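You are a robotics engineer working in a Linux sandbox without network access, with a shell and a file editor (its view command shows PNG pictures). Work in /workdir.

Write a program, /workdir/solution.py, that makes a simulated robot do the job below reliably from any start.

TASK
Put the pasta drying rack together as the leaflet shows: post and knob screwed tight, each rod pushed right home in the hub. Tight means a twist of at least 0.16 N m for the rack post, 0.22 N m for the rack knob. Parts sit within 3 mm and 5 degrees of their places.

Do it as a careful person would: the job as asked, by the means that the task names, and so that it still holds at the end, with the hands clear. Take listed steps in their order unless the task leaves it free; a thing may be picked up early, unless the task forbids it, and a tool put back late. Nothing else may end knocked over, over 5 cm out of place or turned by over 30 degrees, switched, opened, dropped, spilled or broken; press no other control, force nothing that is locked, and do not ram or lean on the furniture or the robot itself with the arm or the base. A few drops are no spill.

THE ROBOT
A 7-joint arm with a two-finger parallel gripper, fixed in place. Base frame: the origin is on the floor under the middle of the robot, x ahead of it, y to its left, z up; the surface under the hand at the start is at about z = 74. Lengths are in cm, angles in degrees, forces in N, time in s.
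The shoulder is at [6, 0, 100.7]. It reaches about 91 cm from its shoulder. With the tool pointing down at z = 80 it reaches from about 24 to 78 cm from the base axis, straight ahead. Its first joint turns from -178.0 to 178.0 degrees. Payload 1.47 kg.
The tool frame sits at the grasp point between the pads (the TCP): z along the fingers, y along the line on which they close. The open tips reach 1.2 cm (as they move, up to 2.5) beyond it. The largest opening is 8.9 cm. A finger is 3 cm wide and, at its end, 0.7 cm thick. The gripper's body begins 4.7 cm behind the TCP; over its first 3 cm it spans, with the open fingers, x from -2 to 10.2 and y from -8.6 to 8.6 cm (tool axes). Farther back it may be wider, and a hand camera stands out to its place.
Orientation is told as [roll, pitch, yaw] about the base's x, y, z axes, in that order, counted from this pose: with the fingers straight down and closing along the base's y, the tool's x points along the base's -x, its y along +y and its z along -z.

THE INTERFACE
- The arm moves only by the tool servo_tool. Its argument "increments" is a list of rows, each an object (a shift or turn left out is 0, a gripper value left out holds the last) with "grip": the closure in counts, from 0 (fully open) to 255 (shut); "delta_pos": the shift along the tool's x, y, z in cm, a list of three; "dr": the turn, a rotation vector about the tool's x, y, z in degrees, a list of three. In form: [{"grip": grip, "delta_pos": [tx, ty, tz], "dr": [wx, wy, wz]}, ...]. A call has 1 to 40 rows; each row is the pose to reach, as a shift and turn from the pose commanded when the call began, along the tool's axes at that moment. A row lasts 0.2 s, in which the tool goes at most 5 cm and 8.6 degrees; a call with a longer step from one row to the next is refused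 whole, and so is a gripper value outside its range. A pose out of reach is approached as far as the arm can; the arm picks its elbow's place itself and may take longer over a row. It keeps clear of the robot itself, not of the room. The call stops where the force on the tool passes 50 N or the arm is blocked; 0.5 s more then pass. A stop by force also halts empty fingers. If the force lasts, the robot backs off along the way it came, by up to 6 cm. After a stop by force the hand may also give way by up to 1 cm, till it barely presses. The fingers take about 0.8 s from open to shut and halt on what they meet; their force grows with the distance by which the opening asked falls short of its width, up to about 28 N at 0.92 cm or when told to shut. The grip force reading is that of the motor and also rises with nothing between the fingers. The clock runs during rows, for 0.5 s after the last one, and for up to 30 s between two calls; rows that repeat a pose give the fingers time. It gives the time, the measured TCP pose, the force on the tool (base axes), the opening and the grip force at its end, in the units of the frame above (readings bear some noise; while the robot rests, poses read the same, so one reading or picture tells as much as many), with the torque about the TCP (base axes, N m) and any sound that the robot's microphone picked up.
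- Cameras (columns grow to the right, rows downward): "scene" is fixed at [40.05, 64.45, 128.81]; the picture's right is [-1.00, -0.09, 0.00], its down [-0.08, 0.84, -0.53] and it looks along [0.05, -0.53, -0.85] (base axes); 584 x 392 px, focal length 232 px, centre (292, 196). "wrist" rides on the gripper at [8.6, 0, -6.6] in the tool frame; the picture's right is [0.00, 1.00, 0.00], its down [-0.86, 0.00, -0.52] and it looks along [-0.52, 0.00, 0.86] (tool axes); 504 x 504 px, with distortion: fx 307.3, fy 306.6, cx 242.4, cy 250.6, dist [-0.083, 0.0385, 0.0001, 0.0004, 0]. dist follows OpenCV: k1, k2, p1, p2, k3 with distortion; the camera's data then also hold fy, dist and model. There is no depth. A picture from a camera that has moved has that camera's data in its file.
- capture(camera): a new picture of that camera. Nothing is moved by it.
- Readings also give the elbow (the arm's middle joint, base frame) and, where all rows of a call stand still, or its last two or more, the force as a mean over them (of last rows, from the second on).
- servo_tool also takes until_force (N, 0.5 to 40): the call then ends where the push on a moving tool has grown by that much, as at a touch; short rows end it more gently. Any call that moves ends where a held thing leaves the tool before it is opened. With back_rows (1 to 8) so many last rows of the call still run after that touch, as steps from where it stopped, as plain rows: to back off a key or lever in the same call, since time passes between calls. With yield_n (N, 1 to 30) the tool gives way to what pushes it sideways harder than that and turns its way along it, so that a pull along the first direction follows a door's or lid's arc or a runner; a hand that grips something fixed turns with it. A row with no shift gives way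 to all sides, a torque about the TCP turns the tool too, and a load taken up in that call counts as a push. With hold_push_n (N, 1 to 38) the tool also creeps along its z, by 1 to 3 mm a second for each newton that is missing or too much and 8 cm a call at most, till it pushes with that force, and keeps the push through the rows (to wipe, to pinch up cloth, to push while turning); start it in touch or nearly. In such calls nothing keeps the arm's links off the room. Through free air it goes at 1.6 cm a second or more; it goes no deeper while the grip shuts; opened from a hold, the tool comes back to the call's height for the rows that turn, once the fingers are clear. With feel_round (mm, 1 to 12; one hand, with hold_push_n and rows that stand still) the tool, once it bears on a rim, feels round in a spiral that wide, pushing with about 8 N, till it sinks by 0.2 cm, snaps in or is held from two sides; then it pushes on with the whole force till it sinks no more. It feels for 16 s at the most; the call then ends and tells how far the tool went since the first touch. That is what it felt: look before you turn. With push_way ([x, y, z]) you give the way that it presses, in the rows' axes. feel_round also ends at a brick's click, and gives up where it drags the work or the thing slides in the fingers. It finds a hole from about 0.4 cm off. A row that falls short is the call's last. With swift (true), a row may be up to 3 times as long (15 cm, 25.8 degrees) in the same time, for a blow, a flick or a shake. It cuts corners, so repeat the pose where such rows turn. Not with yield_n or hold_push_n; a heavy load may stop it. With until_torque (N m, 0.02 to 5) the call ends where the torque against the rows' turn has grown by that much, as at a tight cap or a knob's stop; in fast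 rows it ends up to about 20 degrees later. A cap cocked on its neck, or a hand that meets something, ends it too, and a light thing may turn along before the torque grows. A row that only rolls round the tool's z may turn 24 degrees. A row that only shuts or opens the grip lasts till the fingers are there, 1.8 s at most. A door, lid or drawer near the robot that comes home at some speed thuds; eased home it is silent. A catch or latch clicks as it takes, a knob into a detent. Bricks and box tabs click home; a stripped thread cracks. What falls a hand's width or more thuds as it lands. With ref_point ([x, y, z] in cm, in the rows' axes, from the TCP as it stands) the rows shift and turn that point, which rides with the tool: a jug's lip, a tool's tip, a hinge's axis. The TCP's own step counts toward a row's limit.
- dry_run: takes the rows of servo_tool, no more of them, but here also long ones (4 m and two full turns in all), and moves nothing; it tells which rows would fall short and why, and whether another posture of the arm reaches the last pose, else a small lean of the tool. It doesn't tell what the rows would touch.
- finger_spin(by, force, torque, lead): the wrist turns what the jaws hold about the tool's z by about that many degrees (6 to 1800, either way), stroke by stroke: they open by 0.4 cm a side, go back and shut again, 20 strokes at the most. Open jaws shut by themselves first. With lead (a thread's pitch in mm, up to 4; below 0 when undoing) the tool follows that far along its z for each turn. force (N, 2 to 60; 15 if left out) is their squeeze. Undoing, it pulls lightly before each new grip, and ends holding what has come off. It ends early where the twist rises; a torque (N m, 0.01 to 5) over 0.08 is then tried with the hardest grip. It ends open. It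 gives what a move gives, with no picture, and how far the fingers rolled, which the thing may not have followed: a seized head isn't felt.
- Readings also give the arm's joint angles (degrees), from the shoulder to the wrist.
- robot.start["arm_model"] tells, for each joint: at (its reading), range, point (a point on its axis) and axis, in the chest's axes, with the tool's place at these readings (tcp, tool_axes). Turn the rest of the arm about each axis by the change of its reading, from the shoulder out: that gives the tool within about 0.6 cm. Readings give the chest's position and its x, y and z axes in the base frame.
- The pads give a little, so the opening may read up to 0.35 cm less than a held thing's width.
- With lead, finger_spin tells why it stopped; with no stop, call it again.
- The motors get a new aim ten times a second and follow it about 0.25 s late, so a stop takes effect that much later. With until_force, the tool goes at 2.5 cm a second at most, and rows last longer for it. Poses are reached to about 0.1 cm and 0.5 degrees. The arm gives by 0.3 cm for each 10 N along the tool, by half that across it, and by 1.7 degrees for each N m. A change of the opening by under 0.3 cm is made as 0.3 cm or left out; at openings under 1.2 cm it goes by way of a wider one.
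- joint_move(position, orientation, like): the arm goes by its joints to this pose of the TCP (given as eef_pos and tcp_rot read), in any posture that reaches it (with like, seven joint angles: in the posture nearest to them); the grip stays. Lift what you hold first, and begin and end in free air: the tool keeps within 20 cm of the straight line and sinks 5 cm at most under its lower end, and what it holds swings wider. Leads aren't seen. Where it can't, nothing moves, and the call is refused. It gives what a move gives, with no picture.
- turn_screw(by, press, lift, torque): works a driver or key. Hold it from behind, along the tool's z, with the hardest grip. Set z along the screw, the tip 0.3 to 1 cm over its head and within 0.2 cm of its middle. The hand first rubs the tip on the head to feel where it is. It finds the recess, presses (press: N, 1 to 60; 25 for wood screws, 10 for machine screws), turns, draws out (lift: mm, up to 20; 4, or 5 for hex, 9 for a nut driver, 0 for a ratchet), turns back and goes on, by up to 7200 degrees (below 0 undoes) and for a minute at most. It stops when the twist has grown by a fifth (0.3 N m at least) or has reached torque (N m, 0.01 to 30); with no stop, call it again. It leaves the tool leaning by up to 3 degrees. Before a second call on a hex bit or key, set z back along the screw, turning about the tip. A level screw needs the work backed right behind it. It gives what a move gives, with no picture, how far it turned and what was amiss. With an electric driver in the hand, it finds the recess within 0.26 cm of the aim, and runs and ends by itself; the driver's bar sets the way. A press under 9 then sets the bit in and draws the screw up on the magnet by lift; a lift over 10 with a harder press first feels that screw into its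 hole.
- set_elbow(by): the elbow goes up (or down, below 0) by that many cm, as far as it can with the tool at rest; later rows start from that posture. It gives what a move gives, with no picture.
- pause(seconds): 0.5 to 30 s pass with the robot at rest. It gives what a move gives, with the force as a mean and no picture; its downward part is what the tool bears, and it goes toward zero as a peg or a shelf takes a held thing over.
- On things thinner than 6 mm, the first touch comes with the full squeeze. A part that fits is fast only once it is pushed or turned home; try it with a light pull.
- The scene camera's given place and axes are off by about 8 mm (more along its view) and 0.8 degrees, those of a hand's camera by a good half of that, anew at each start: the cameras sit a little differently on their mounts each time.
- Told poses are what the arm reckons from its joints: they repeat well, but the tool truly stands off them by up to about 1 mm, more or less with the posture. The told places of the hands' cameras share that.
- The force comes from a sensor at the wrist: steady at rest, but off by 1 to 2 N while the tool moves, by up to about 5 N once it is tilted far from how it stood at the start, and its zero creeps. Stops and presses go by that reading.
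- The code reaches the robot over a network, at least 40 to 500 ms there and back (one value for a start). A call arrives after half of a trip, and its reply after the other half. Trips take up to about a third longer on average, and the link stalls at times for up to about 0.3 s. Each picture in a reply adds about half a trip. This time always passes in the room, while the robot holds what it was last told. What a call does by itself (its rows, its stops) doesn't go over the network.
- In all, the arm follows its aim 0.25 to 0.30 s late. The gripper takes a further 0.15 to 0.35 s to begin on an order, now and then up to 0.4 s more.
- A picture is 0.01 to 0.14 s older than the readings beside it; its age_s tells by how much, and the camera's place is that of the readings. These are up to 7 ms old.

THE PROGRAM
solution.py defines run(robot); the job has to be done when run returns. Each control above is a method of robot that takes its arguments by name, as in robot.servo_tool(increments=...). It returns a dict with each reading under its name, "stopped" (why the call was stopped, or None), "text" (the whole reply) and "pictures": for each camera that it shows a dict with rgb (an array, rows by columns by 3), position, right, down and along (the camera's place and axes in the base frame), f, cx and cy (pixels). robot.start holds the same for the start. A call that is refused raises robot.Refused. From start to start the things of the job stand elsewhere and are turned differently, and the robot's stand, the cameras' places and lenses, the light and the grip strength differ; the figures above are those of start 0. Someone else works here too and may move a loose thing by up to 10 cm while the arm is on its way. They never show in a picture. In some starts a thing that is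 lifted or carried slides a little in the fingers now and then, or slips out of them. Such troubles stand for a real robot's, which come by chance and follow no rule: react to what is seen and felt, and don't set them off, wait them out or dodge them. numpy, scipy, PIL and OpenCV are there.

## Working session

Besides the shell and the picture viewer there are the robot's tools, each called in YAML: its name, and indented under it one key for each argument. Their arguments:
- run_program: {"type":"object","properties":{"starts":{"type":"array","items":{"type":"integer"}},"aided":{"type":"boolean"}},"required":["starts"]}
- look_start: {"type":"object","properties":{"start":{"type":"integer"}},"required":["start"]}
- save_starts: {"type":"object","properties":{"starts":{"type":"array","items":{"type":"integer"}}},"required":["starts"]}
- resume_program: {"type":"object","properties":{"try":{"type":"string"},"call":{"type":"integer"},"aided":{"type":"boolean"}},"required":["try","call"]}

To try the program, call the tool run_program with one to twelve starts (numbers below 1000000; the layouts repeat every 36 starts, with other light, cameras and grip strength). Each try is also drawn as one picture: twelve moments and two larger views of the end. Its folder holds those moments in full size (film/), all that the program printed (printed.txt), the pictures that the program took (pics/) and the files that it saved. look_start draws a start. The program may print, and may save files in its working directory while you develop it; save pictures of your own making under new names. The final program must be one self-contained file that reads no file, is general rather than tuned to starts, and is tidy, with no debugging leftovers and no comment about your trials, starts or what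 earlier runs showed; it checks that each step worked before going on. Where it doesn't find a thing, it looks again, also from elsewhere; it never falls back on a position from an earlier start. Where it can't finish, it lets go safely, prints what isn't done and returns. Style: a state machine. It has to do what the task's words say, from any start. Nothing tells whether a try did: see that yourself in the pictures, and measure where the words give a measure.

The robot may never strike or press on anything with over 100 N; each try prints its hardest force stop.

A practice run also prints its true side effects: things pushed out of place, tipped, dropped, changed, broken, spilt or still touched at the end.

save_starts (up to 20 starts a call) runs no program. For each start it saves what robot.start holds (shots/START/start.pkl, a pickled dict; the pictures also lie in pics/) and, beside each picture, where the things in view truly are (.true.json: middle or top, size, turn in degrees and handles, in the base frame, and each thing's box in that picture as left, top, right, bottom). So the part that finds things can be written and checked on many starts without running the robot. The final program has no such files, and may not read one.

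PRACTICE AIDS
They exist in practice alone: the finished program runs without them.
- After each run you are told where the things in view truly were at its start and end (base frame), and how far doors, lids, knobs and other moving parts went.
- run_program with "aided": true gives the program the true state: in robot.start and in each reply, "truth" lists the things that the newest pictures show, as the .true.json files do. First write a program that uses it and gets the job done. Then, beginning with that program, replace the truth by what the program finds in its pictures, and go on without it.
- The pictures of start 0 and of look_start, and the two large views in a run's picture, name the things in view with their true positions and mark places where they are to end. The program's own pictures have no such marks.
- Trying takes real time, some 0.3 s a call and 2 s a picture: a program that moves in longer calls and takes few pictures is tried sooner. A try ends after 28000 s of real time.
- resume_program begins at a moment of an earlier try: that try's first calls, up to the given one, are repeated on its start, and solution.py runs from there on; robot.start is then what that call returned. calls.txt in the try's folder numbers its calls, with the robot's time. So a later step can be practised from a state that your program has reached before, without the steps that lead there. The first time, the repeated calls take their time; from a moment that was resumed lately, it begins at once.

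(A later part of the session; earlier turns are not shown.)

```bash
cd /workdir && mkdir -p tmp && cat > tmp/tab.py <<'E'
import pickle,json,glob,numpy as np,os
for s in range(36):
    if not os.path.exists(f'shots/{s}'): continue
    st=pickle.load(open(f'shots/{s}/start.pkl','rb'))
    th={}
    for c in ('scene','wrist'):
        for t in json.load(open(f'shots/{s}/pics/000_{c}.true.json'))['things']:
            th[(t['name'],tuple(t['centre']))]=t
    print('==',s,st['eef_pos'],st['tcp_rot'],st['joint angles'],'chest',st['chest position'],'cam',st['pictures']['scene']['position'],st['pictures']['scene']['f'],st['pictures']['scene']['rgb'].shape,st['pictures']['wrist']['f'],st['pictures']['wrist']['rgb'].shape)
    nr=0
    for k,t in sorted(th.items()):
        if t['name']=='drying rod':
            nr+=1
            if nr>1: continue
        print('   ',t['name'],t['centre'],t['size'],t['yaw'],t['tilt'],t['foot_top_z'],{a:b for a,b in t.items() if a not in('name','centre','size','yaw','tilt','foot_top_z','box')})
    print('    rods',nr)
E
python3 tmp/tab.py
```

```text
== 0 [31.47, 34.77, 105.29] [0.0, 0.0, 0.1] [53.6, -9.4, 0.1, 112.9, 0.0, 76.5, -126.3] chest [0.01, -0.01, 100.68] cam [ 40.05  64.45 128.81] 231.9 (392, 584, 3) 307.3 (504, 504, 3)
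    drying rod [47.1, 59.3, 76.6] [1.0, 1.0, 17.0] 119.0 90 [76.0, 77.2] {}
    marble foot [52.8, 21.2, 76.5] [18.0, 18.0, 5.0] -163.0 0 [74.0, 79.0] {}
    rack hub [50.9, -22.0, 77.1] [8.4, 8.4, 4.4] -126.0 0 [74.9, 79.3] {}
    rack knob [40.6, -22.0, 76.7] [3.4, 3.4, 3.6] 129.0 0 [74.9, 78.5] {}
    rack post [65.5, -5.0, 75.9] [3.0, 3.0, 23.6] 55.0 94 [73.6, 78.2] {}
    rod board [52.0, 50.6, 75.3] [23.0, 20.0, 2.6] -61.0 0 [74.0, 76.6] {}
    rods 6
== 1 [45.78, -7.18, 99.49] [0.1, -0.1, 0.2] [-97.2, -50.2, 64.8, 123.0, 44.2, 85.7, 132.2] chest [-0.01, 0.01, 100.7] cam [  5.72 -49.53 129.09] 237.3 (392, 584, 3) 307.3 (504, 504, 3)
    drying rod [40.6, 28.5, 76.6] [1.0, 1.0, 17.0] 58.0 90 [76.0, 77.2] {}
    hub board [48.0, -20.0, 75.9] [13.0, 28.0, 3.9] -90.0 0 [74.0, 77.9] {}
    marble foot [44.7, 4.0, 76.5] [18.0, 18.0, 5.0] -46.0 0 [74.0, 79.0] {}
    rack hub [48.3, -16.4, 77.1] [8.4, 8.4, 4.4] 66.0 0 [74.9, 79.3] {}
    rack knob [35.3, -18.9, 76.7] [3.4, 3.4, 3.6] -29.0 0 [74.9, 78.5] {}
    rack post [65.4, -8.6, 75.5] [3.0, 3.0, 23.6] -46.0 90 [74.0, 77.0] {}
    rods 6
== 2 [41.32, 23.47, 102.53] [0.0, 0.0, 0.0] [44.0, -10.6, -9.5, 118.5, -1.9, 72.0, -144.8] chest [-0.01, 0.02, 100.72] cam [  5.06 -49.17 129.07] 220.6 (392, 584, 3) 307.3 (504, 504, 3)
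    drying rod [39.4, 21.5, 76.6] [1.0, 1.0, 17.0] 75.0 90 [76.0, 77.2] {}
    marble foot [48.2, -2.1, 76.5] [18.0, 18.0, 5.0] -94.0 0 [74.0, 79.0] {}
    rack hub [41.4, -21.4, 77.1] [8.4, 8.4, 4.4] -41.0 0 [74.9, 79.3] {}
    rack knob [25.1, -32.8, 75.8] [3.4, 3.4, 3.6] 106.0 0 [74.0, 77.6] {}
    rack post [55.0, -25.8, 75.5] [3.0, 3.0, 23.6] 95.0 90 [74.0, 77.0] {}
    rod board [42.1, 31.2, 75.3] [23.0, 20.0, 2.6] -105.0 0 [74.0, 76.6] {}
    rods 6
== 3 [40.81, 21.83, 105.8] [0.0, 0.0, 0.0] [54.3, -14.2, -19.5, 116.0, -4.8, 77.5, -143.7] chest [-0.0, 0.01, 100.7] cam [ 40.29 -49.3  144.96] 244.5 (392, 584, 3) 307.3 (504, 504, 3)
    drying rod [60.8, 51.2, 76.6] [1.0, 1.0, 17.0] 102.0 90 [76.0, 77.2] {}
    marble foot [72.9, 8.5, 76.5] [18.0, 18.0, 5.0] 2.0 0 [74.0, 79.0] {}
    rack hub [56.1, -28.5, 77.1] [8.4, 8.4, 4.4] -159.0 0 [74.9, 79.3] {}
    rack knob [49.5, -19.1, 76.7] [3.4, 3.4, 3.6] -147.0 0 [74.9, 78.5] {}
    rack post [66.4, -12.9, 75.5] [3.0, 3.0, 23.6] 110.0 90 [73.4, 77.6] {}
    rod board [62.9, 41.5, 75.3] [23.0, 20.0, 2.6] -78.0 0 [74.0, 76.6] {}
    rods 6
== 4 [46.3, -14.17, 103.34] [0.2, 0.1, -0.1] [-51.9, -11.5, 29.6, 116.5, 6.0, 73.8, 155.7] chest [0.0, 0.0, 100.69] cam [  5.31 -64.23 129.05] 291.4 (392, 584, 3) 307.3 (504, 504, 3)
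    drying rod [48.4, 58.6, 76.6] [1.0, 1.0, 17.0] 115.0 90 [76.0, 77.2] {}
    hub board [53.2, -15.0, 75.9] [13.0, 28.0, 3.9] -87.0 0 [74.0, 77.9] {}
    marble foot [57.8, 19.4, 76.5] [18.0, 18.0, 5.0] -66.0 0 [74.0, 79.0] {}
    rack hub [54.5, -20.8, 77.1] [8.4, 8.4, 4.4] -174.0 0 [74.9, 79.3] {}
    rack knob [39.5, -14.7, 76.7] [3.4, 3.4, 3.6] -106.0 0 [74.9, 78.5] {}
    rack post [65.0, -11.1, 76.4] [3.0, 3.0, 23.6] -28.0 90 [74.9, 77.9] {}
    rods 6
== 5 [38.86, -4.85, 108.39] [0.0, 0.0, 0.1] [-81.8, -50.6, 45.0, 121.7, 33.5, 97.5, 135.5] chest [0.0, 0.01, 100.71] cam [ 40.39 -49.25 129.08] 220.7 (392, 584, 3) 307.3 (504, 504, 3)
    drying rod [49.1, 30.8, 76.6] [1.0, 1.0, 17.0] 85.0 90 [76.0, 77.2] {}
    hub board [51.2, -22.0, 75.9] [13.0, 28.0, 3.9] -89.0 0 [74.0, 77.9] {}
    marble foot [63.6, 1.6, 76.5] [18.0, 18.0, 5.0] 7.0 0 [74.0, 79.0] {}
    rack hub [50.4, -16.3, 77.1] [8.4, 8.4, 4.4] 42.0 0 [74.9, 79.3] {}
    rack knob [40.4, -26.7, 76.7] [3.4, 3.4, 3.6] 56.0 0 [74.9, 78.5] {}
    rack post [64.0, -10.4, 75.5] [3.0, 3.0, 23.6] 69.0 90 [73.4, 77.6] {}
    rods 6
== 6 [14.56, 33.68, 103.13] [0.0, 0.0, 0.0] [76.5, -25.6, -0.6, 131.0, -0.3, 74.6, -104.0] chest [0.0, -0.01, 100.7] cam [ 39.75 -64.21 129.06] 297.5 (392, 584, 3) 307.3 (504, 504, 3)
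    drying rod [40.3, 32.7, 76.6] [1.0, 1.0, 17.0] 73.0 90 [76.0, 77.2] {}
    marble foot [41.5, 9.4, 76.5] [18.0, 18.0, 5.0] -64.0 0 [74.0, 79.0] {}
    rack hub [56.9, -27.1, 77.0] [8.4, 8.4, 4.4] 128.0 11 [73.7, 80.3] {}
    rack knob [37.4, -16.3, 76.7] [3.4, 3.4, 3.6] -97.0 0 [74.9, 78.5] {}
    rack post [63.3, -8.5, 75.5] [3.0, 3.0, 23.6] -10.0 90 [74.0, 77.0] {}
    rod board [43.3, 42.4, 75.3] [23.0, 20.0, 2.6] -107.0 0 [74.0, 76.6] {}
    rods 6
== 7 [39.49, 35.36, 101.87] [0.0, 0.0, -0.1] [43.7, 1.8, 2.9, 106.3, 0.0, 71.9, -133.3] chest [-0.01, 0.02, 100.68] cam [ 22.4  -64.13 145.26] 267.3 (392, 584, 3) 307.3 (504, 504, 3)
    drying rod [48.8, 55.3, 76.6] [1.0, 1.0, 17.0] 116.0 90 [76.0, 77.2] {}
    marble foot [59.5, 16.1, 76.5] [18.0, 18.0, 5.0] 85.0 0 [74.0, 79.0] {}
    rack hub [55.2, -17.5, 77.1] [8.4, 8.4, 4.4] -30.0 0 [74.9, 79.3] {}
    rack knob [43.2, -13.7, 75.8] [3.4, 3.4, 3.6] -109.0 180 [74.0, 77.6] {}
    rack post [71.4, -14.0, 75.5] [3.0, 3.0, 23.6] -7.0 90 [73.4, 77.6] {}
    rod board [53.2, 46.4, 75.3] [23.0, 20.0, 2.6] -64.0 0 [74.0, 76.6] {}
    rods 6
== 8 [35.7, 14.06, 110.04] [0.0, 0.0, 0.1] [65.1, -33.7, -27.8, 121.3, -15.0, 89.3, -138.5] chest [0.01, -0.01, 100.72] cam [ 40.21  49.61 144.74] 259.1 (392, 584, 3) 307.3 (504, 504, 3)
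    drying rod [51.2, 38.0, 76.6] [1.0, 1.0, 17.0] 65.0 90 [76.0, 77.2] {}
    marble foot [59.2, 15.4, 76.5] [18.0, 18.0, 5.0] 37.0 0 [74.0, 79.0] {}
    rack hub [57.0, -14.4, 77.1] [8.4, 8.4, 4.4] 35.0 0 [74.9, 79.3] {}
    rack knob [41.3, -20.3, 75.6] [3.4, 3.4, 3.6] -64.0 75 [72.9, 78.3] {}
    rack post [76.3, -13.9, 75.5] [3.0, 3.0, 23.6] 0.0 90 [73.5, 77.5] {}
    rods 6
== 9 [38.79, 36.68, 105.98] [0.0, 0.1, 0.0] [47.8, 2.5, 0.4, 98.7, 0.0, 78.8, -131.8] chest [-0.01, 0.01, 100.69] cam [  5.65 -49.23 129.4 ] 234.9 (392, 584, 3) 307.3 (504, 504, 3)
    drying rod [45.5, 50.7, 76.6] [1.0, 1.0, 17.0] 113.0 90 [76.0, 77.2] {}
    marble foot [60.7, 12.7, 76.5] [18.0, 18.0, 5.0] -44.0 0 [74.0, 79.0] {}
    rack hub [59.3, -14.7, 77.1] [8.4, 8.4, 4.4] -51.0 0 [74.9, 79.3] {}
    rack knob [47.9, -12.3, 76.7] [3.4, 3.4, 3.6] 130.0 0 [74.9, 78.5] {}
    rack post [80.4, -26.1, 75.5] [3.0, 3.0, 23.6] -30.0 90 [73.7, 77.3] {}
    rod board [49.3, 41.5, 75.3] [23.0, 20.0, 2.6] -67.0 0 [74.0, 76.6] {}
    rods 6
== 10 [46.1, -4.53, 104.24] [0.0, 0.0, 0.1] [-93.5, -47.9, 60.9, 116.6, 40.4, 91.3, 137.7] chest [0.0, 0.0, 100.71] cam [ 22.69  64.66 144.98] 220.7 (392, 584, 3) 307.3 (504, 504, 3)
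    drying rod [40.4, 40.2, 76.6] [1.0, 1.0, 17.0] 57.0 90 [76.0, 77.2] {}
    hub board [52.7, -10.9, 75.9] [13.0, 28.0, 3.9] -87.0 0 [74.0, 77.9] {}
    marble foot [53.5, 16.7, 76.5] [18.0, 18.0, 5.0] -179.0 0 [74.0, 79.0] {}
    rack hub [56.1, -12.2, 77.1] [8.4, 8.4, 4.4] -9.0 0 [74.9, 79.3] {}
    rack knob [36.5, -3.9, 75.8] [3.4, 3.4, 3.6] 72.0 0 [74.0, 77.6] {}
    rack post [67.9, -1.3, 75.5] [3.0, 3.0, 23.6] 110.0 90 [74.0, 77.0] {}
    rods 6
== 11 [44.12, 14.01, 101.52] [-0.1, 0.1, 0.1] [88.3, -28.7, -56.9, 122.2, -24.5, 75.8, -138.7] chest [0.0, -0.02, 100.7] cam [  5.37 -49.23 129.08] 292.2 (392, 584, 3) 307.3 (504, 504, 3)
    drying rod [58.2, 51.7, 76.6] [1.0, 1.0, 17.0] 107.0 90 [76.0, 77.2] {}
    marble foot [61.5, 10.7, 76.5] [18.0, 18.0, 5.0] -120.0 0 [74.0, 79.0] {}
    rack hub [53.7, -19.7, 77.1] [8.4, 8.4, 4.4] 78.0 0 [74.9, 79.3] {}
    rack knob [43.4, -32.2, 76.7] [3.4, 3.4, 3.6] -51.0 0 [74.9, 78.5] {}
    rack post [63.8, -13.7, 75.9] [3.0, 3.0, 23.6] 136.0 94 [73.6, 78.3] {}
    rod board [61.1, 42.2, 75.3] [23.0, 20.0, 2.6] -73.0 0 [74.0, 76.6] {}
    rods 6
== 12 [37.5, 11.32, 106.74] [0.0, 0.0, 0.0] [69.7, -37.3, -35.9, 126.0, -20.8, 85.9, -138.7] chest [-0.01, -0.01, 100.69] cam [ 22.76 -49.61 129.09] 204.1 (392, 584, 3) 307.3 (504, 504, 3)
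    drying rod [52.0, 26.7, 76.6] [1.0, 1.0, 17.0] 78.0 90 [76.0, 77.2] {}
    marble foot [53.7, 4.3, 76.5] [18.0, 18.0, 5.0] -85.0 0 [74.0, 79.0] {}
    rack hub [40.7, -22.6, 76.9] [8.4, 8.4, 4.4] -164.0 11 [73.8, 80.1] {}
    rack knob [30.5, -30.4, 76.7] [3.4, 3.4, 3.6] -89.0 0 [74.9, 78.5] {}
    rack post [65.5, -25.1, 75.5] [3.0, 3.0, 23.6] 159.0 90 [73.6, 77.5] {}
    rod board [54.1, 36.6, 75.3] [23.0, 20.0, 2.6] -102.0 0 [74.0, 76.6] {}
    rods 6
== 13 [45.23, 28.41, 103.18] [0.1, 0.0, -0.2] [33.3, 1.0, 2.6, 105.1, 0.0, 73.8, -143.9] chest [-0.01, 0.02, 100.68] cam [  5.36 -49.22 129.09] 251.8 (392, 584, 3) 307.3 (504, 504, 3)
    drying rod [40.7, 33.9, 76.6] [1.0, 1.0, 17.0] 87.0 90 [76.0, 77.2] {}
    marble foot [56.4, 11.3, 76.5] [18.0, 18.0, 5.0] 71.0 0 [74.0, 79.0] {}
    rack hub [45.4, -12.2, 77.1] [8.4, 8.4, 4.4] -63.0 0 [74.9, 79.3] {}
    rack knob [28.1, -22.3, 76.7] [3.4, 3.4, 3.6] -48.0 0 [74.9, 78.5] {}
    rack post [66.6, -14.9, 75.5] [3.0, 3.0, 23.6] -171.0 90 [74.0, 77.0] {}
    rod board [41.2, 44.0, 75.3] [23.0, 20.0, 2.6] -93.0 0 [74.0, 76.6] {}
    rods 6
== 14 [38.19, 26.12, 108.56] [-0.1, 0.0, 0.0] [42.3, -12.3, -2.9, 110.5, -0.7, 81.9, -140.3] chest [0.01, 0.01, 100.7] cam [ 22.5  -49.27 129.12] 294.8 (392, 584, 3) 307.3 (504, 504, 3)
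    drying rod [49.8, 49.6, 76.6] [1.0, 1.0, 17.0] 107.0 90 [76.0, 77.2] {}
    marble foot [58.0, 8.6, 76.5] [18.0, 18.0, 5.0] -31.0 0 [74.0, 79.0] {}
    rack hub [55.2, -23.0, 77.1] [8.4, 8.4, 4.4] -90.0 0 [74.9, 79.3] {}
    rack knob [41.1, -11.5, 75.8] [3.4, 3.4, 3.6] 132.0 180 [74.0, 77.6] {}
    rack post [65.8, -21.5, 76.4] [3.0, 3.0, 23.6] -40.0 90 [74.9, 77.9] {}
    rod board [52.8, 40.1, 75.3] [23.0, 20.0, 2.6] -73.0 0 [74.0, 76.6] {}
    rods 6
== 15 [26.17, 41.42, 109.37] [0.0, 0.1, 0.0] [63.2, -3.2, 0.7, 99.8, 0.2, 83.6, -116.1] chest [0.0, 0.01, 100.68] cam [ 39.94  49.91 144.65] 263.8 (392, 584, 3) 307.3 (504, 504, 3)
    drying rod [48.5, 36.3, 76.6] [1.0, 1.0, 17.0] 53.0 90 [76.0, 77.2] {}
    marble foot [44.8, 6.3, 76.5] [18.0, 18.0, 5.0] -68.0 0 [74.0, 79.0] {}
    rack hub [46.6, -15.3, 77.1] [8.4, 8.4, 4.4] -87.0 0 [74.9, 79.3] {}
    rack knob [36.6, -11.9, 76.7] [3.4, 3.4, 3.6] 115.0 0 [74.9, 78.5] {}
    rack post [70.1, -5.0, 75.5] [3.0, 3.0, 23.6] -128.0 90 [73.4, 77.6] {}
    rods 6
== 16 [36.72, 13.12, 105.73] [0.0, 0.0, 0.0] [61.5, -33.4, -28.9, 128.2, -15.6, 82.2, -141.0] chest [0.0, 0.01, 100.7] cam [ 22.21 -49.25 129.  ] 248.3 (392, 584, 3) 307.3 (504, 504, 3)
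    drying rod [52.4, 32.3, 76.6] [1.0, 1.0, 17.0] 66.0 90 [76.0, 77.2] {}
    marble foot [58.0, 4.0, 76.5] [18.0, 18.0, 5.0] -63.0 0 [74.0, 79.0] {}
    rack hub [42.5, -31.6, 76.9] [8.4, 8.4, 4.4] 176.0 10 [73.9, 79.9] {}
    rack knob [34.0, -23.4, 76.7] [3.4, 3.4, 3.6] 16.0 0 [74.9, 78.5] {}
    rack post [56.0, -17.5, 76.4] [3.0, 3.0, 23.6] -58.0 90 [74.9, 77.9] {}
    rods 6
== 17 [27.54, 27.61, 104.66] [0.1, 0.0, 0.0] [51.3, -25.2, 0.5, 128.1, 0.3, 77.0, -128.2] chest [-0.01, -0.0, 100.7] cam [  5.12 -64.24 144.98] 295.6 (392, 584, 3) 307.3 (504, 504, 3)
    drying rod [52.7, 41.3, 76.6] [1.0, 1.0, 17.0] 97.0 90 [76.0, 77.2] {}
    marble foot [56.5, 2.3, 76.5] [18.0, 18.0, 5.0] 95.0 0 [74.0, 79.0] {}
    rack hub [49.6, -35.2, 77.1] [8.4, 8.4, 4.4] 102.0 0 [74.9, 79.3] {}
    rack knob [38.8, -32.0, 76.7] [3.4, 3.4, 3.6] -51.0 0 [74.9, 78.5] {}
    rack post [63.9, -25.7, 76.5] [3.0, 3.0, 23.6] 9.0 85 [74.0, 79.0] {}
    rod board [54.0, 31.4, 75.3] [23.0, 20.0, 2.6] -83.0 0 [74.0, 76.6] {}
    rods 6
== 18 [40.84, -1.54, 109.32] [0.1, 0.0, 0.0] [74.4, -48.7, -47.6, 117.5, -34.0, 98.3, -147.0] chest [-0.03, 0.01, 100.7] cam [  5.67  49.87 144.9 ] 218.2 (392, 584, 3) 307.3 (504, 504, 3)
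    drying rod [36.4, 31.4, 76.6] [1.0, 1.0, 17.0] 68.0 90 [76.0, 77.2] {}
    hub board [36.2, -20.2, 75.9] [13.0, 28.0, 3.9] -100.0 0 [74.0, 77.9] {}
    marble foot [39.7, 7.3, 76.5] [18.0, 18.0, 5.0] 78.0 0 [74.0, 79.0] {}
    pasta rack leaflet [67.2, 17.6, 87.3] [42.0, 19.3, 26.5] -88.0 0 [74.0, 100.5] {}
    rack hub [28.8, -14.9, 77.1] [8.4, 8.4, 4.4] -115.0 0 [74.9, 79.3] {}
    rack knob [23.7, -30.5, 75.8] [3.4, 3.4, 3.6] 112.0 180 [74.0, 77.6] {}
    rack post [47.3, -4.3, 75.5] [3.0, 3.0, 23.6] -89.0 90 [73.4, 77.6] {}
    rods 6
== 19 [47.08, 23.93, 101.04] [0.0, 0.1, 0.0] [28.4, -0.2, 1.8, 110.0, 0.0, 70.2, -149.8] chest [0.01, -0.01, 100.69] cam [ 22.81 -64.7  129.11] 199.1 (392, 584, 3) 307.3 (504, 504, 3)
    drying rod [62.9, 38.0, 76.6] [1.0, 1.0, 17.0] 102.0 90 [76.0, 77.2] {}
    marble foot [54.3, -2.9, 76.5] [18.0, 18.0, 5.0] 80.0 0 [74.0, 79.0] {}
    rack hub [60.4, -31.5, 77.1] [8.4, 8.4, 4.4] 19.0 0 [74.9, 79.3] {}
    rack knob [48.8, -31.3, 76.7] [3.4, 3.4, 3.6] -102.0 0 [74.9, 78.5] {}
    rack post [75.5, -29.7, 75.5] [3.0, 3.0, 23.6] -96.0 90 [74.0, 77.0] {}
    rod board [65.0, 28.3, 75.3] [23.0, 20.0, 2.6] -78.0 0 [74.0, 76.6] {}
    rods 6
== 20 [27.09, 34.63, 100.12] [0.1, 0.0, 0.0] [57.0, -13.5, 1.5, 125.5, 0.4, 67.9, -121.6] chest [0.02, -0.0, 100.7] cam [ 40.29 -64.23 145.06] 235.2 (392, 584, 3) 307.3 (504, 504, 3)
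    drying rod [38.4, 54.0, 76.6] [1.0, 1.0, 17.0] 102.0 90 [76.0, 77.2] {}
    marble foot [45.8, 11.7, 76.5] [18.0, 18.0, 5.0] -160.0 0 [74.0, 79.0] {}
    rack hub [47.0, -16.8, 76.9] [8.4, 8.4, 4.4] -108.0 10 [73.8, 80.0] {}
    rack knob [39.7, -26.5, 76.7] [3.4, 3.4, 3.6] 146.0 0 [74.9, 78.5] {}
    rack post [58.0, -16.3, 76.2] [3.0, 3.0, 23.6] 46.0 87 [74.0, 78.4] {}
    rod board [40.4, 44.3, 75.3] [23.0, 20.0, 2.6] -78.0 0 [74.0, 76.6] {}
    rods 6
== 21 [19.51, 49.16, 99.86] [0.0, 0.0, 0.0] [74.0, 6.6, 0.6, 103.8, -0.1, 69.6, -105.3] chest [0.01, -0.0, 100.7] cam [ 22.52 -49.38 129.03] 247.0 (392, 584, 3) 307.3 (504, 504, 3)
    drying rod [41.5, 57.9, 76.6] [1.0, 1.0, 17.0] 116.0 90 [76.0, 77.2] {}
    marble foot [44.8, 9.4, 76.5] [18.0, 18.0, 5.0] 61.0 0 [74.0, 79.0] {}
    rack hub [45.4, -9.3, 77.1] [8.4, 8.4, 4.4] 64.0 0 [74.9, 79.3] {}
    rack knob [37.6, -22.7, 75.8] [3.4, 3.4, 3.6] -91.0 0 [74.0, 77.6] {}
    rack post [55.6, -9.0, 76.4] [3.0, 3.0, 23.6] -71.0 90 [74.9, 77.9] {}
    rod board [45.8, 48.9, 75.3] [23.0, 20.0, 2.6] -64.0 0 [74.0, 76.6] {}
    rods 6
== 22 [35.6, 15.1, 99.08] [0.1, 0.0, 0.0] [58.5, -31.7, -26.5, 139.0, -14.3, 70.4, -139.6] chest [0.02, -0.01, 100.69] cam [ 22.29 -64.22 145.06] 240.7 (392, 584, 3) 307.3 (504, 504, 3)
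    drying rod [44.6, 33.3, 76.6] [1.0, 1.0, 17.0] 90.0 90 [76.0, 77.2] {}
    hub board [48.0, -20.0, 75.9] [13.0, 28.0, 3.9] -90.0 0 [74.0, 77.9] {}
    marble foot [58.5, 14.8, 76.5] [18.0, 18.0, 5.0] -105.0 0 [74.0, 79.0] {}
    rack hub [53.5, -26.0, 77.1] [8.4, 8.4, 4.4] 14.0 0 [74.9, 79.3] {}
    rack knob [42.6, -4.4, 75.7] [3.4, 3.4, 3.6] 16.0 95 [73.5, 77.9] {}
    rack post [63.0, -7.6, 75.5] [3.0, 3.0, 23.6] 150.0 90 [74.0, 77.0] {}
    rod board [44.7, 43.4, 75.3] [23.0, 20.0, 2.6] -90.0 0 [74.0, 76.6] {}
    rods 6
== 23 [44.89, -11.27, 103.85] [0.1, -0.1, 0.0] [-100.0, -43.7, 61.1, 117.5, 37.3, 87.9, 131.1] chest [-0.01, 0.01, 100.71] cam [ 22.69  64.49 129.09] 253.8 (392, 584, 3) 307.3 (504, 504, 3)
    drying rod [33.2, 19.8, 76.6] [1.0, 1.0, 17.0] 74.0 90 [76.0, 77.2] {}
    hub board [38.2, -25.2, 75.9] [13.0, 28.0, 3.9] -89.0 0 [74.0, 77.9] {}
    marble foot [52.8, -2.1, 76.5] [18.0, 18.0, 5.0] 170.0 0 [74.0, 79.0] {}
    pasta rack leaflet [74.5, 4.6, 87.3] [42.0, 19.3, 26.5] -89.0 0 [74.0, 100.5] {}
    rack hub [45.7, -31.1, 77.1] [8.4, 8.4, 4.4] 153.0 0 [74.9, 79.3] {}
    rack knob [28.6, -37.8, 75.8] [3.4, 3.4, 3.6] -122.0 180 [74.0, 77.6] {}
    rack post [57.7, -18.4, 75.5] [3.0, 3.0, 23.6] 53.0 90 [73.5, 77.5] {}
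    rods 6
== 24 [14.07, 43.91, 103.39] [0.0, 0.0, 0.0] [77.3, -6.3, 2.2, 112.9, 0.2, 73.4, -100.6] chest [0.01, -0.01, 100.7] cam [ 39.7   64.58 144.78] 267.5 (392, 584, 3) 307.3 (504, 504, 3)
    drying rod [41.2, 46.4, 76.6] [1.0, 1.0, 17.0] 76.0 90 [76.0, 77.2] {}
    marble foot [53.0, 20.2, 76.5] [18.0, 18.0, 5.0] -47.0 0 [74.0, 79.0] {}
    rack hub [44.8, -17.5, 76.9] [8.4, 8.4, 4.4] -100.0 11 [73.9, 80.0] {}
    rack knob [28.0, -2.7, 75.8] [3.4, 3.4, 3.6] 122.0 0 [74.0, 77.6] {}
    rack post [60.1, -8.0, 76.1] [3.0, 3.0, 23.6] 54.0 87 [74.0, 78.2] {}
    rod board [43.6, 56.2, 75.3] [23.0, 20.0, 2.6] -104.0 0 [74.0, 76.6] {}
    rods 6
== 25 [43.75, 23.89, 107.35] [0.0, 0.0, 0.1] [32.9, -6.3, -0.6, 106.4, -0.1, 79.9, -147.7] chest [-0.0, -0.0, 100.7] cam [  5.47 -49.17 129.26] 251.7 (392, 584, 3) 307.3 (504, 504, 3)
    drying rod [53.6, 52.8, 76.6] [1.0, 1.0, 17.0] 91.0 90 [76.0, 77.2] {}
    marble foot [51.4, 10.1, 76.5] [18.0, 18.0, 5.0] -120.0 0 [74.0, 79.0] {}
    rack hub [56.5, -19.5, 77.1] [8.4, 8.4, 4.4] -140.0 0 [74.9, 79.3] {}
    rack knob [43.9, -6.3, 75.8] [3.4, 3.4, 3.6] 156.0 180 [74.0, 77.6] {}
    rack post [73.0, -10.9, 75.8] [3.0, 3.0, 23.6] 73.0 93 [73.7, 77.9] {}
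    rod board [53.7, 46.9, 75.3] [23.0, 20.0, 2.6] -89.0 0 [74.0, 76.6] {}
    rods 6
== 26 [14.98, 37.95, 104.38] [0.0, 0.0, 0.0] [77.3, -17.3, -0.6, 122.0, -0.2, 75.3, -103.2] chest [-0.01, 0.0, 100.71] cam [ 39.82  49.59 144.75] 231.0 (392, 584, 3) 307.3 (504, 504, 3)
    drying rod [49.7, 60.3, 76.6] [1.0, 1.0, 17.0] 97.0 90 [76.0, 77.2] {}
    marble foot [54.5, 20.3, 76.5] [18.0, 18.0, 5.0] 25.0 0 [74.0, 79.0] {}
    rack hub [59.0, -17.7, 77.1] [8.4, 8.4, 4.4] 154.0 0 [74.9, 79.3] {}
    rack knob [47.1, -7.2, 76.7] [3.4, 3.4, 3.6] -173.0 0 [74.9, 78.5] {}
    rack post [66.4, -6.1, 76.4] [3.0, 3.0, 23.6] 27.0 86 [74.0, 78.7] {}
    rods 6
== 27 [42.57, -16.55, 106.13] [0.0, 0.0, 0.0] [-39.1, -15.6, 12.8, 117.1, 3.5, 78.1, 152.5] chest [-0.01, -0.0, 100.68] cam [ 22.66 -64.46 129.1 ] 240.2 (392, 584, 3) 307.3 (504, 504, 3)
    drying rod [40.8, 26.8, 76.6] [1.0, 1.0, 17.0] 89.0 90 [76.0, 77.2] {}
    hub board [47.4, -26.1, 75.9] [13.0, 28.0, 3.9] -85.0 0 [74.0, 77.9] {}
    marble foot [51.1, 10.4, 76.5] [18.0, 18.0, 5.0] 28.0 0 [74.0, 79.0] {}
    rack hub [49.4, -18.9, 77.0] [8.4, 8.4, 4.4] 39.0 12 [73.6, 80.4] {}
    rack knob [35.0, -24.9, 76.7] [3.4, 3.4, 3.6] -119.0 0 [74.9, 78.5] {}
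    rack post [61.6, -14.7, 76.0] [3.0, 3.0, 23.6] 48.0 95 [73.5, 78.4] {}
    rods 6
== 28 [22.09, 41.55, 102.97] [0.0, 0.0, 0.0] [66.8, -6.4, 2.0, 113.6, 0.2, 72.8, -111.3] chest [0.01, 0.0, 100.7] cam [ 22.6  -49.49 145.  ] 258.8 (392, 584, 3) 307.3 (504, 504, 3)
    drying rod [52.6, 58.8, 76.6] [1.0, 1.0, 17.0] 113.0 90 [76.0, 77.2] {}
    marble foot [60.7, 19.6, 76.5] [18.0, 18.0, 5.0] 38.0 0 [74.0, 79.0] {}
    rack hub [51.2, -13.2, 77.1] [8.4, 8.4, 4.4] -7.0 0 [74.9, 79.3] {}
    rack knob [46.2, -22.8, 76.7] [3.4, 3.4, 3.6] 110.0 0 [74.9, 78.5] {}
    rack post [64.7, -7.6, 76.3] [3.0, 3.0, 23.6] 41.0 86 [74.0, 78.5] {}
    rods 6
== 29 [45.73, -7.25, 100.8] [0.0, 0.0, 0.1] [-97.5, -50.1, 63.6, 121.3, 43.4, 87.6, 132.4] chest [-0.01, 0.0, 100.7] cam [ 21.85 -64.28 144.96] 286.3 (392, 584, 3) 307.3 (504, 504, 3)
    drying rod [33.7, 42.0, 76.6] [1.0, 1.0, 17.0] 117.0 90 [76.0, 77.2] {}
    hub board [39.2, -28.9, 75.9] [13.0, 28.0, 3.9] -90.0 0 [74.0, 77.9] {}
    marble foot [49.5, 3.9, 76.5] [18.0, 18.0, 5.0] -33.0 0 [74.0, 79.0] {}
    pasta rack leaflet [73.2, -6.9, 87.3] [42.0, 19.3, 26.5] -90.0 0 [74.0, 100.5] {}
    rack hub [39.4, -21.6, 77.0] [8.4, 8.4, 4.4] -4.0 11 [73.9, 80.0] {}
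    rack knob [35.8, -37.8, 75.8] [3.4, 3.4, 3.6] 110.0 0 [74.0, 77.6] {}
    rack post [56.9, -22.4, 75.5] [3.0, 3.0, 23.6] -73.0 90 [74.0, 77.0] {}
    rods 6
== 30 [45.37, -9.3, 100.31] [0.0, -0.1, 0.0] [-98.7, -47.6, 64.0, 122.2, 41.8, 85.0, 131.0] chest [-0.0, -0.01, 100.71] cam [ 40.26  64.38 128.89] 231.4 (392, 584, 3) 307.3 (504, 504, 3)
    drying rod [38.7, 53.9, 76.6] [1.0, 1.0, 17.0] 101.0 90 [76.0, 77.2] {}
    hub board [44.9, -23.8, 75.9] [13.0, 28.0, 3.9] -96.0 0 [74.0, 77.9] {}
    marble foot [56.1, 11.4, 76.5] [18.0, 18.0, 5.0] 45.0 0 [74.0, 79.0] {}
    pasta rack leaflet [80.0, 9.0, 87.3] [42.0, 19.3, 26.5] -90.0 0 [74.0, 100.5] {}
    rack hub [44.4, -27.2, 77.1] [8.4, 8.4, 4.4] -175.0 0 [74.9, 79.3] {}
    rack knob [48.5, -6.8, 75.8] [3.4, 3.4, 3.6] 112.0 0 [74.0, 77.6] {}
    rack post [56.7, -20.6, 76.4] [3.0, 3.0, 23.6] 137.0 90 [74.9, 77.9] {}
    rods 6
== 31 [46.41, 26.4, 99.6] [0.0, 0.0, -0.1] [24.0, 1.5, 9.3, 110.4, -0.3, 68.1, -146.6] chest [-0.0, 0.01, 100.7] cam [  5.51 -49.33 129.07] 252.0 (392, 584, 3) 307.3 (504, 504, 3)
    drying rod [46.7, 17.9, 76.6] [1.0, 1.0, 17.0] 67.0 90 [76.0, 77.2] {}
    marble foot [51.4, -1.2, 76.5] [18.0, 18.0, 5.0] 178.0 0 [74.0, 79.0] {}
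    pasta rack leaflet [81.9, 13.5, 87.3] [42.0, 19.3, 26.5] -91.0 0 [74.0, 100.5] {}
    rack hub [48.5, -28.4, 77.1] [8.4, 8.4, 4.4] -62.0 0 [74.9, 79.3] {}
    rack knob [36.0, -23.2, 76.7] [3.4, 3.4, 3.6] -8.0 0 [74.9, 78.5] {}
    rack post [63.2, -21.9, 76.3] [3.0, 3.0, 23.6] -45.0 86 [74.0, 78.6] {}
    rod board [50.6, 27.1, 75.3] [23.0, 20.0, 2.6] -113.0 0 [74.0, 76.6] {}
    rods 6
== 32 [38.36, -7.96, 108.75] [-0.1, 0.1, 0.3] [-89.4, -51.6, 45.6, 120.6, 34.3, 98.9, 128.8] chest [0.0, -0.0, 100.69] cam [ 40.55 -64.31 129.15] 267.5 (392, 584, 3) 307.3 (504, 504, 3)
    drying rod [59.4, 48.5, 76.6] [1.0, 1.0, 17.0] 109.0 90 [76.0, 77.2] {}
    hub board [57.3, -24.7, 75.9] [13.0, 28.0, 3.9] -95.0 0 [74.0, 77.9] {}
    marble foot [58.6, 8.8, 76.5] [18.0, 18.0, 5.0] 35.0 0 [74.0, 79.0] {}
    rack hub [58.5, -17.2, 76.9] [8.4, 8.4, 4.4] -64.0 11 [73.7, 80.2] {}
    rack knob [45.8, -27.2, 76.7] [3.4, 3.4, 3.6] -110.0 0 [74.9, 78.5] {}
    rack post [67.7, -14.7, 76.1] [3.0, 3.0, 23.6] 135.0 87 [73.4, 78.8] {}
    rods 6
== 33 [40.18, 28.35, 107.59] [0.0, 0.0, 0.0] [40.0, -6.8, -0.3, 106.6, 0.0, 80.2, -140.3] chest [-0.0, 0.0, 100.68] cam [  5.4   49.66 144.79] 276.0 (392, 584, 3) 307.3 (504, 504, 3)
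    drying rod [52.6, 47.8, 76.6] [1.0, 1.0, 17.0] 117.0 90 [76.0, 77.2] {}
    marble foot [50.5, 8.2, 76.5] [18.0, 18.0, 5.0] -24.0 0 [74.0, 79.0] {}
    rack hub [50.8, -29.0, 77.1] [8.4, 8.4, 4.4] -177.0 0 [74.9, 79.3] {}
    rack knob [38.4, -17.9, 75.8] [3.4, 3.4, 3.6] -88.0 0 [74.0, 77.6] {}
    rack post [67.2, -20.5, 76.4] [3.0, 3.0, 23.6] 129.0 90 [74.9, 77.9] {}
    rod board [57.1, 39.0, 75.3] [23.0, 20.0, 2.6] -63.0 0 [74.0, 76.6] {}
    rods 6
== 34 [44.07, 30.18, 105.22] [0.0, 0.0, 0.0] [36.1, 1.2, 2.4, 101.5, -0.1, 77.3, -141.6] chest [-0.0, 0.01, 100.68] cam [ 22.49 -64.25 129.15] 265.4 (392, 584, 3) 307.3 (504, 504, 3)
    drying rod [43.5, 51.2, 76.6] [1.0, 1.0, 17.0] 122.0 90 [76.0, 77.2] {}
    marble foot [55.2, 10.4, 76.5] [18.0, 18.0, 5.0] -25.0 0 [74.0, 79.0] {}
    rack hub [51.4, -19.1, 77.1] [8.4, 8.4, 4.4] 67.0 0 [74.9, 79.3] {}
    rack knob [42.0, -6.9, 75.8] [3.4, 3.4, 3.6] 93.0 180 [74.0, 77.6] {}
    rack post [62.7, -7.8, 75.5] [3.0, 3.0, 23.6] 40.0 90 [73.8, 77.2] {}
    rod board [48.7, 42.8, 75.3] [23.0, 20.0, 2.6] -58.0 0 [74.0, 76.6] {}
    rods 6
== 35 [22.76, 38.28, 106.55] [0.0, 0.0, 0.0] [64.9, -11.9, 1.2, 113.4, 0.3, 78.5, -113.9] chest [0.0, -0.02, 100.71] cam [ 39.81 -49.23 129.01] 244.8 (392, 584, 3) 307.3 (504, 504, 3)
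    drying rod [54.0, 32.9, 76.6] [1.0, 1.0, 17.0] 85.0 90 [76.0, 77.2] {}
    marble foot [49.5, 10.4, 76.5] [18.0, 18.0, 5.0] 18.0 0 [74.0, 79.0] {}
    rack hub [51.9, -11.6, 76.8] [8.4, 8.4, 4.4] 121.0 9 [73.8, 79.9] {}
    rack knob [41.0, -15.4, 76.7] [3.4, 3.4, 3.6] 28.0 0 [74.9, 78.5] {}
    rack post [71.5, -19.0, 75.9] [3.0, 3.0, 23.6] 55.0 94 [73.6, 78.2] {}
    rods 6
```

```bash
cd /workdir && cat > tmp/mont.py <<'E'
import pickle,numpy as np,cv2
for cam in ('scene','wrist'):
    for b in range(3):
        ims=[]
        for s in range(b*12,b*12+12):
            im=pickle.load(open(f'shots/{s}/start.pkl','rb'))['pictures'][cam]['rgb'][:,:,::-1].copy()
            cv2.putText(im,str(s),(5,25),0,0.9,(0,0,255),2)
            ims.append(im)
        n=3 if cam=='scene' else 4
        cv2.imwrite(f'tmp/m_{cam}{b}.png',np.vstack([np.hstack(ims[i:i+n]) for i in range(0,12,n)]))
E
python3 tmp/mont.py
```

```text
(no output)
```

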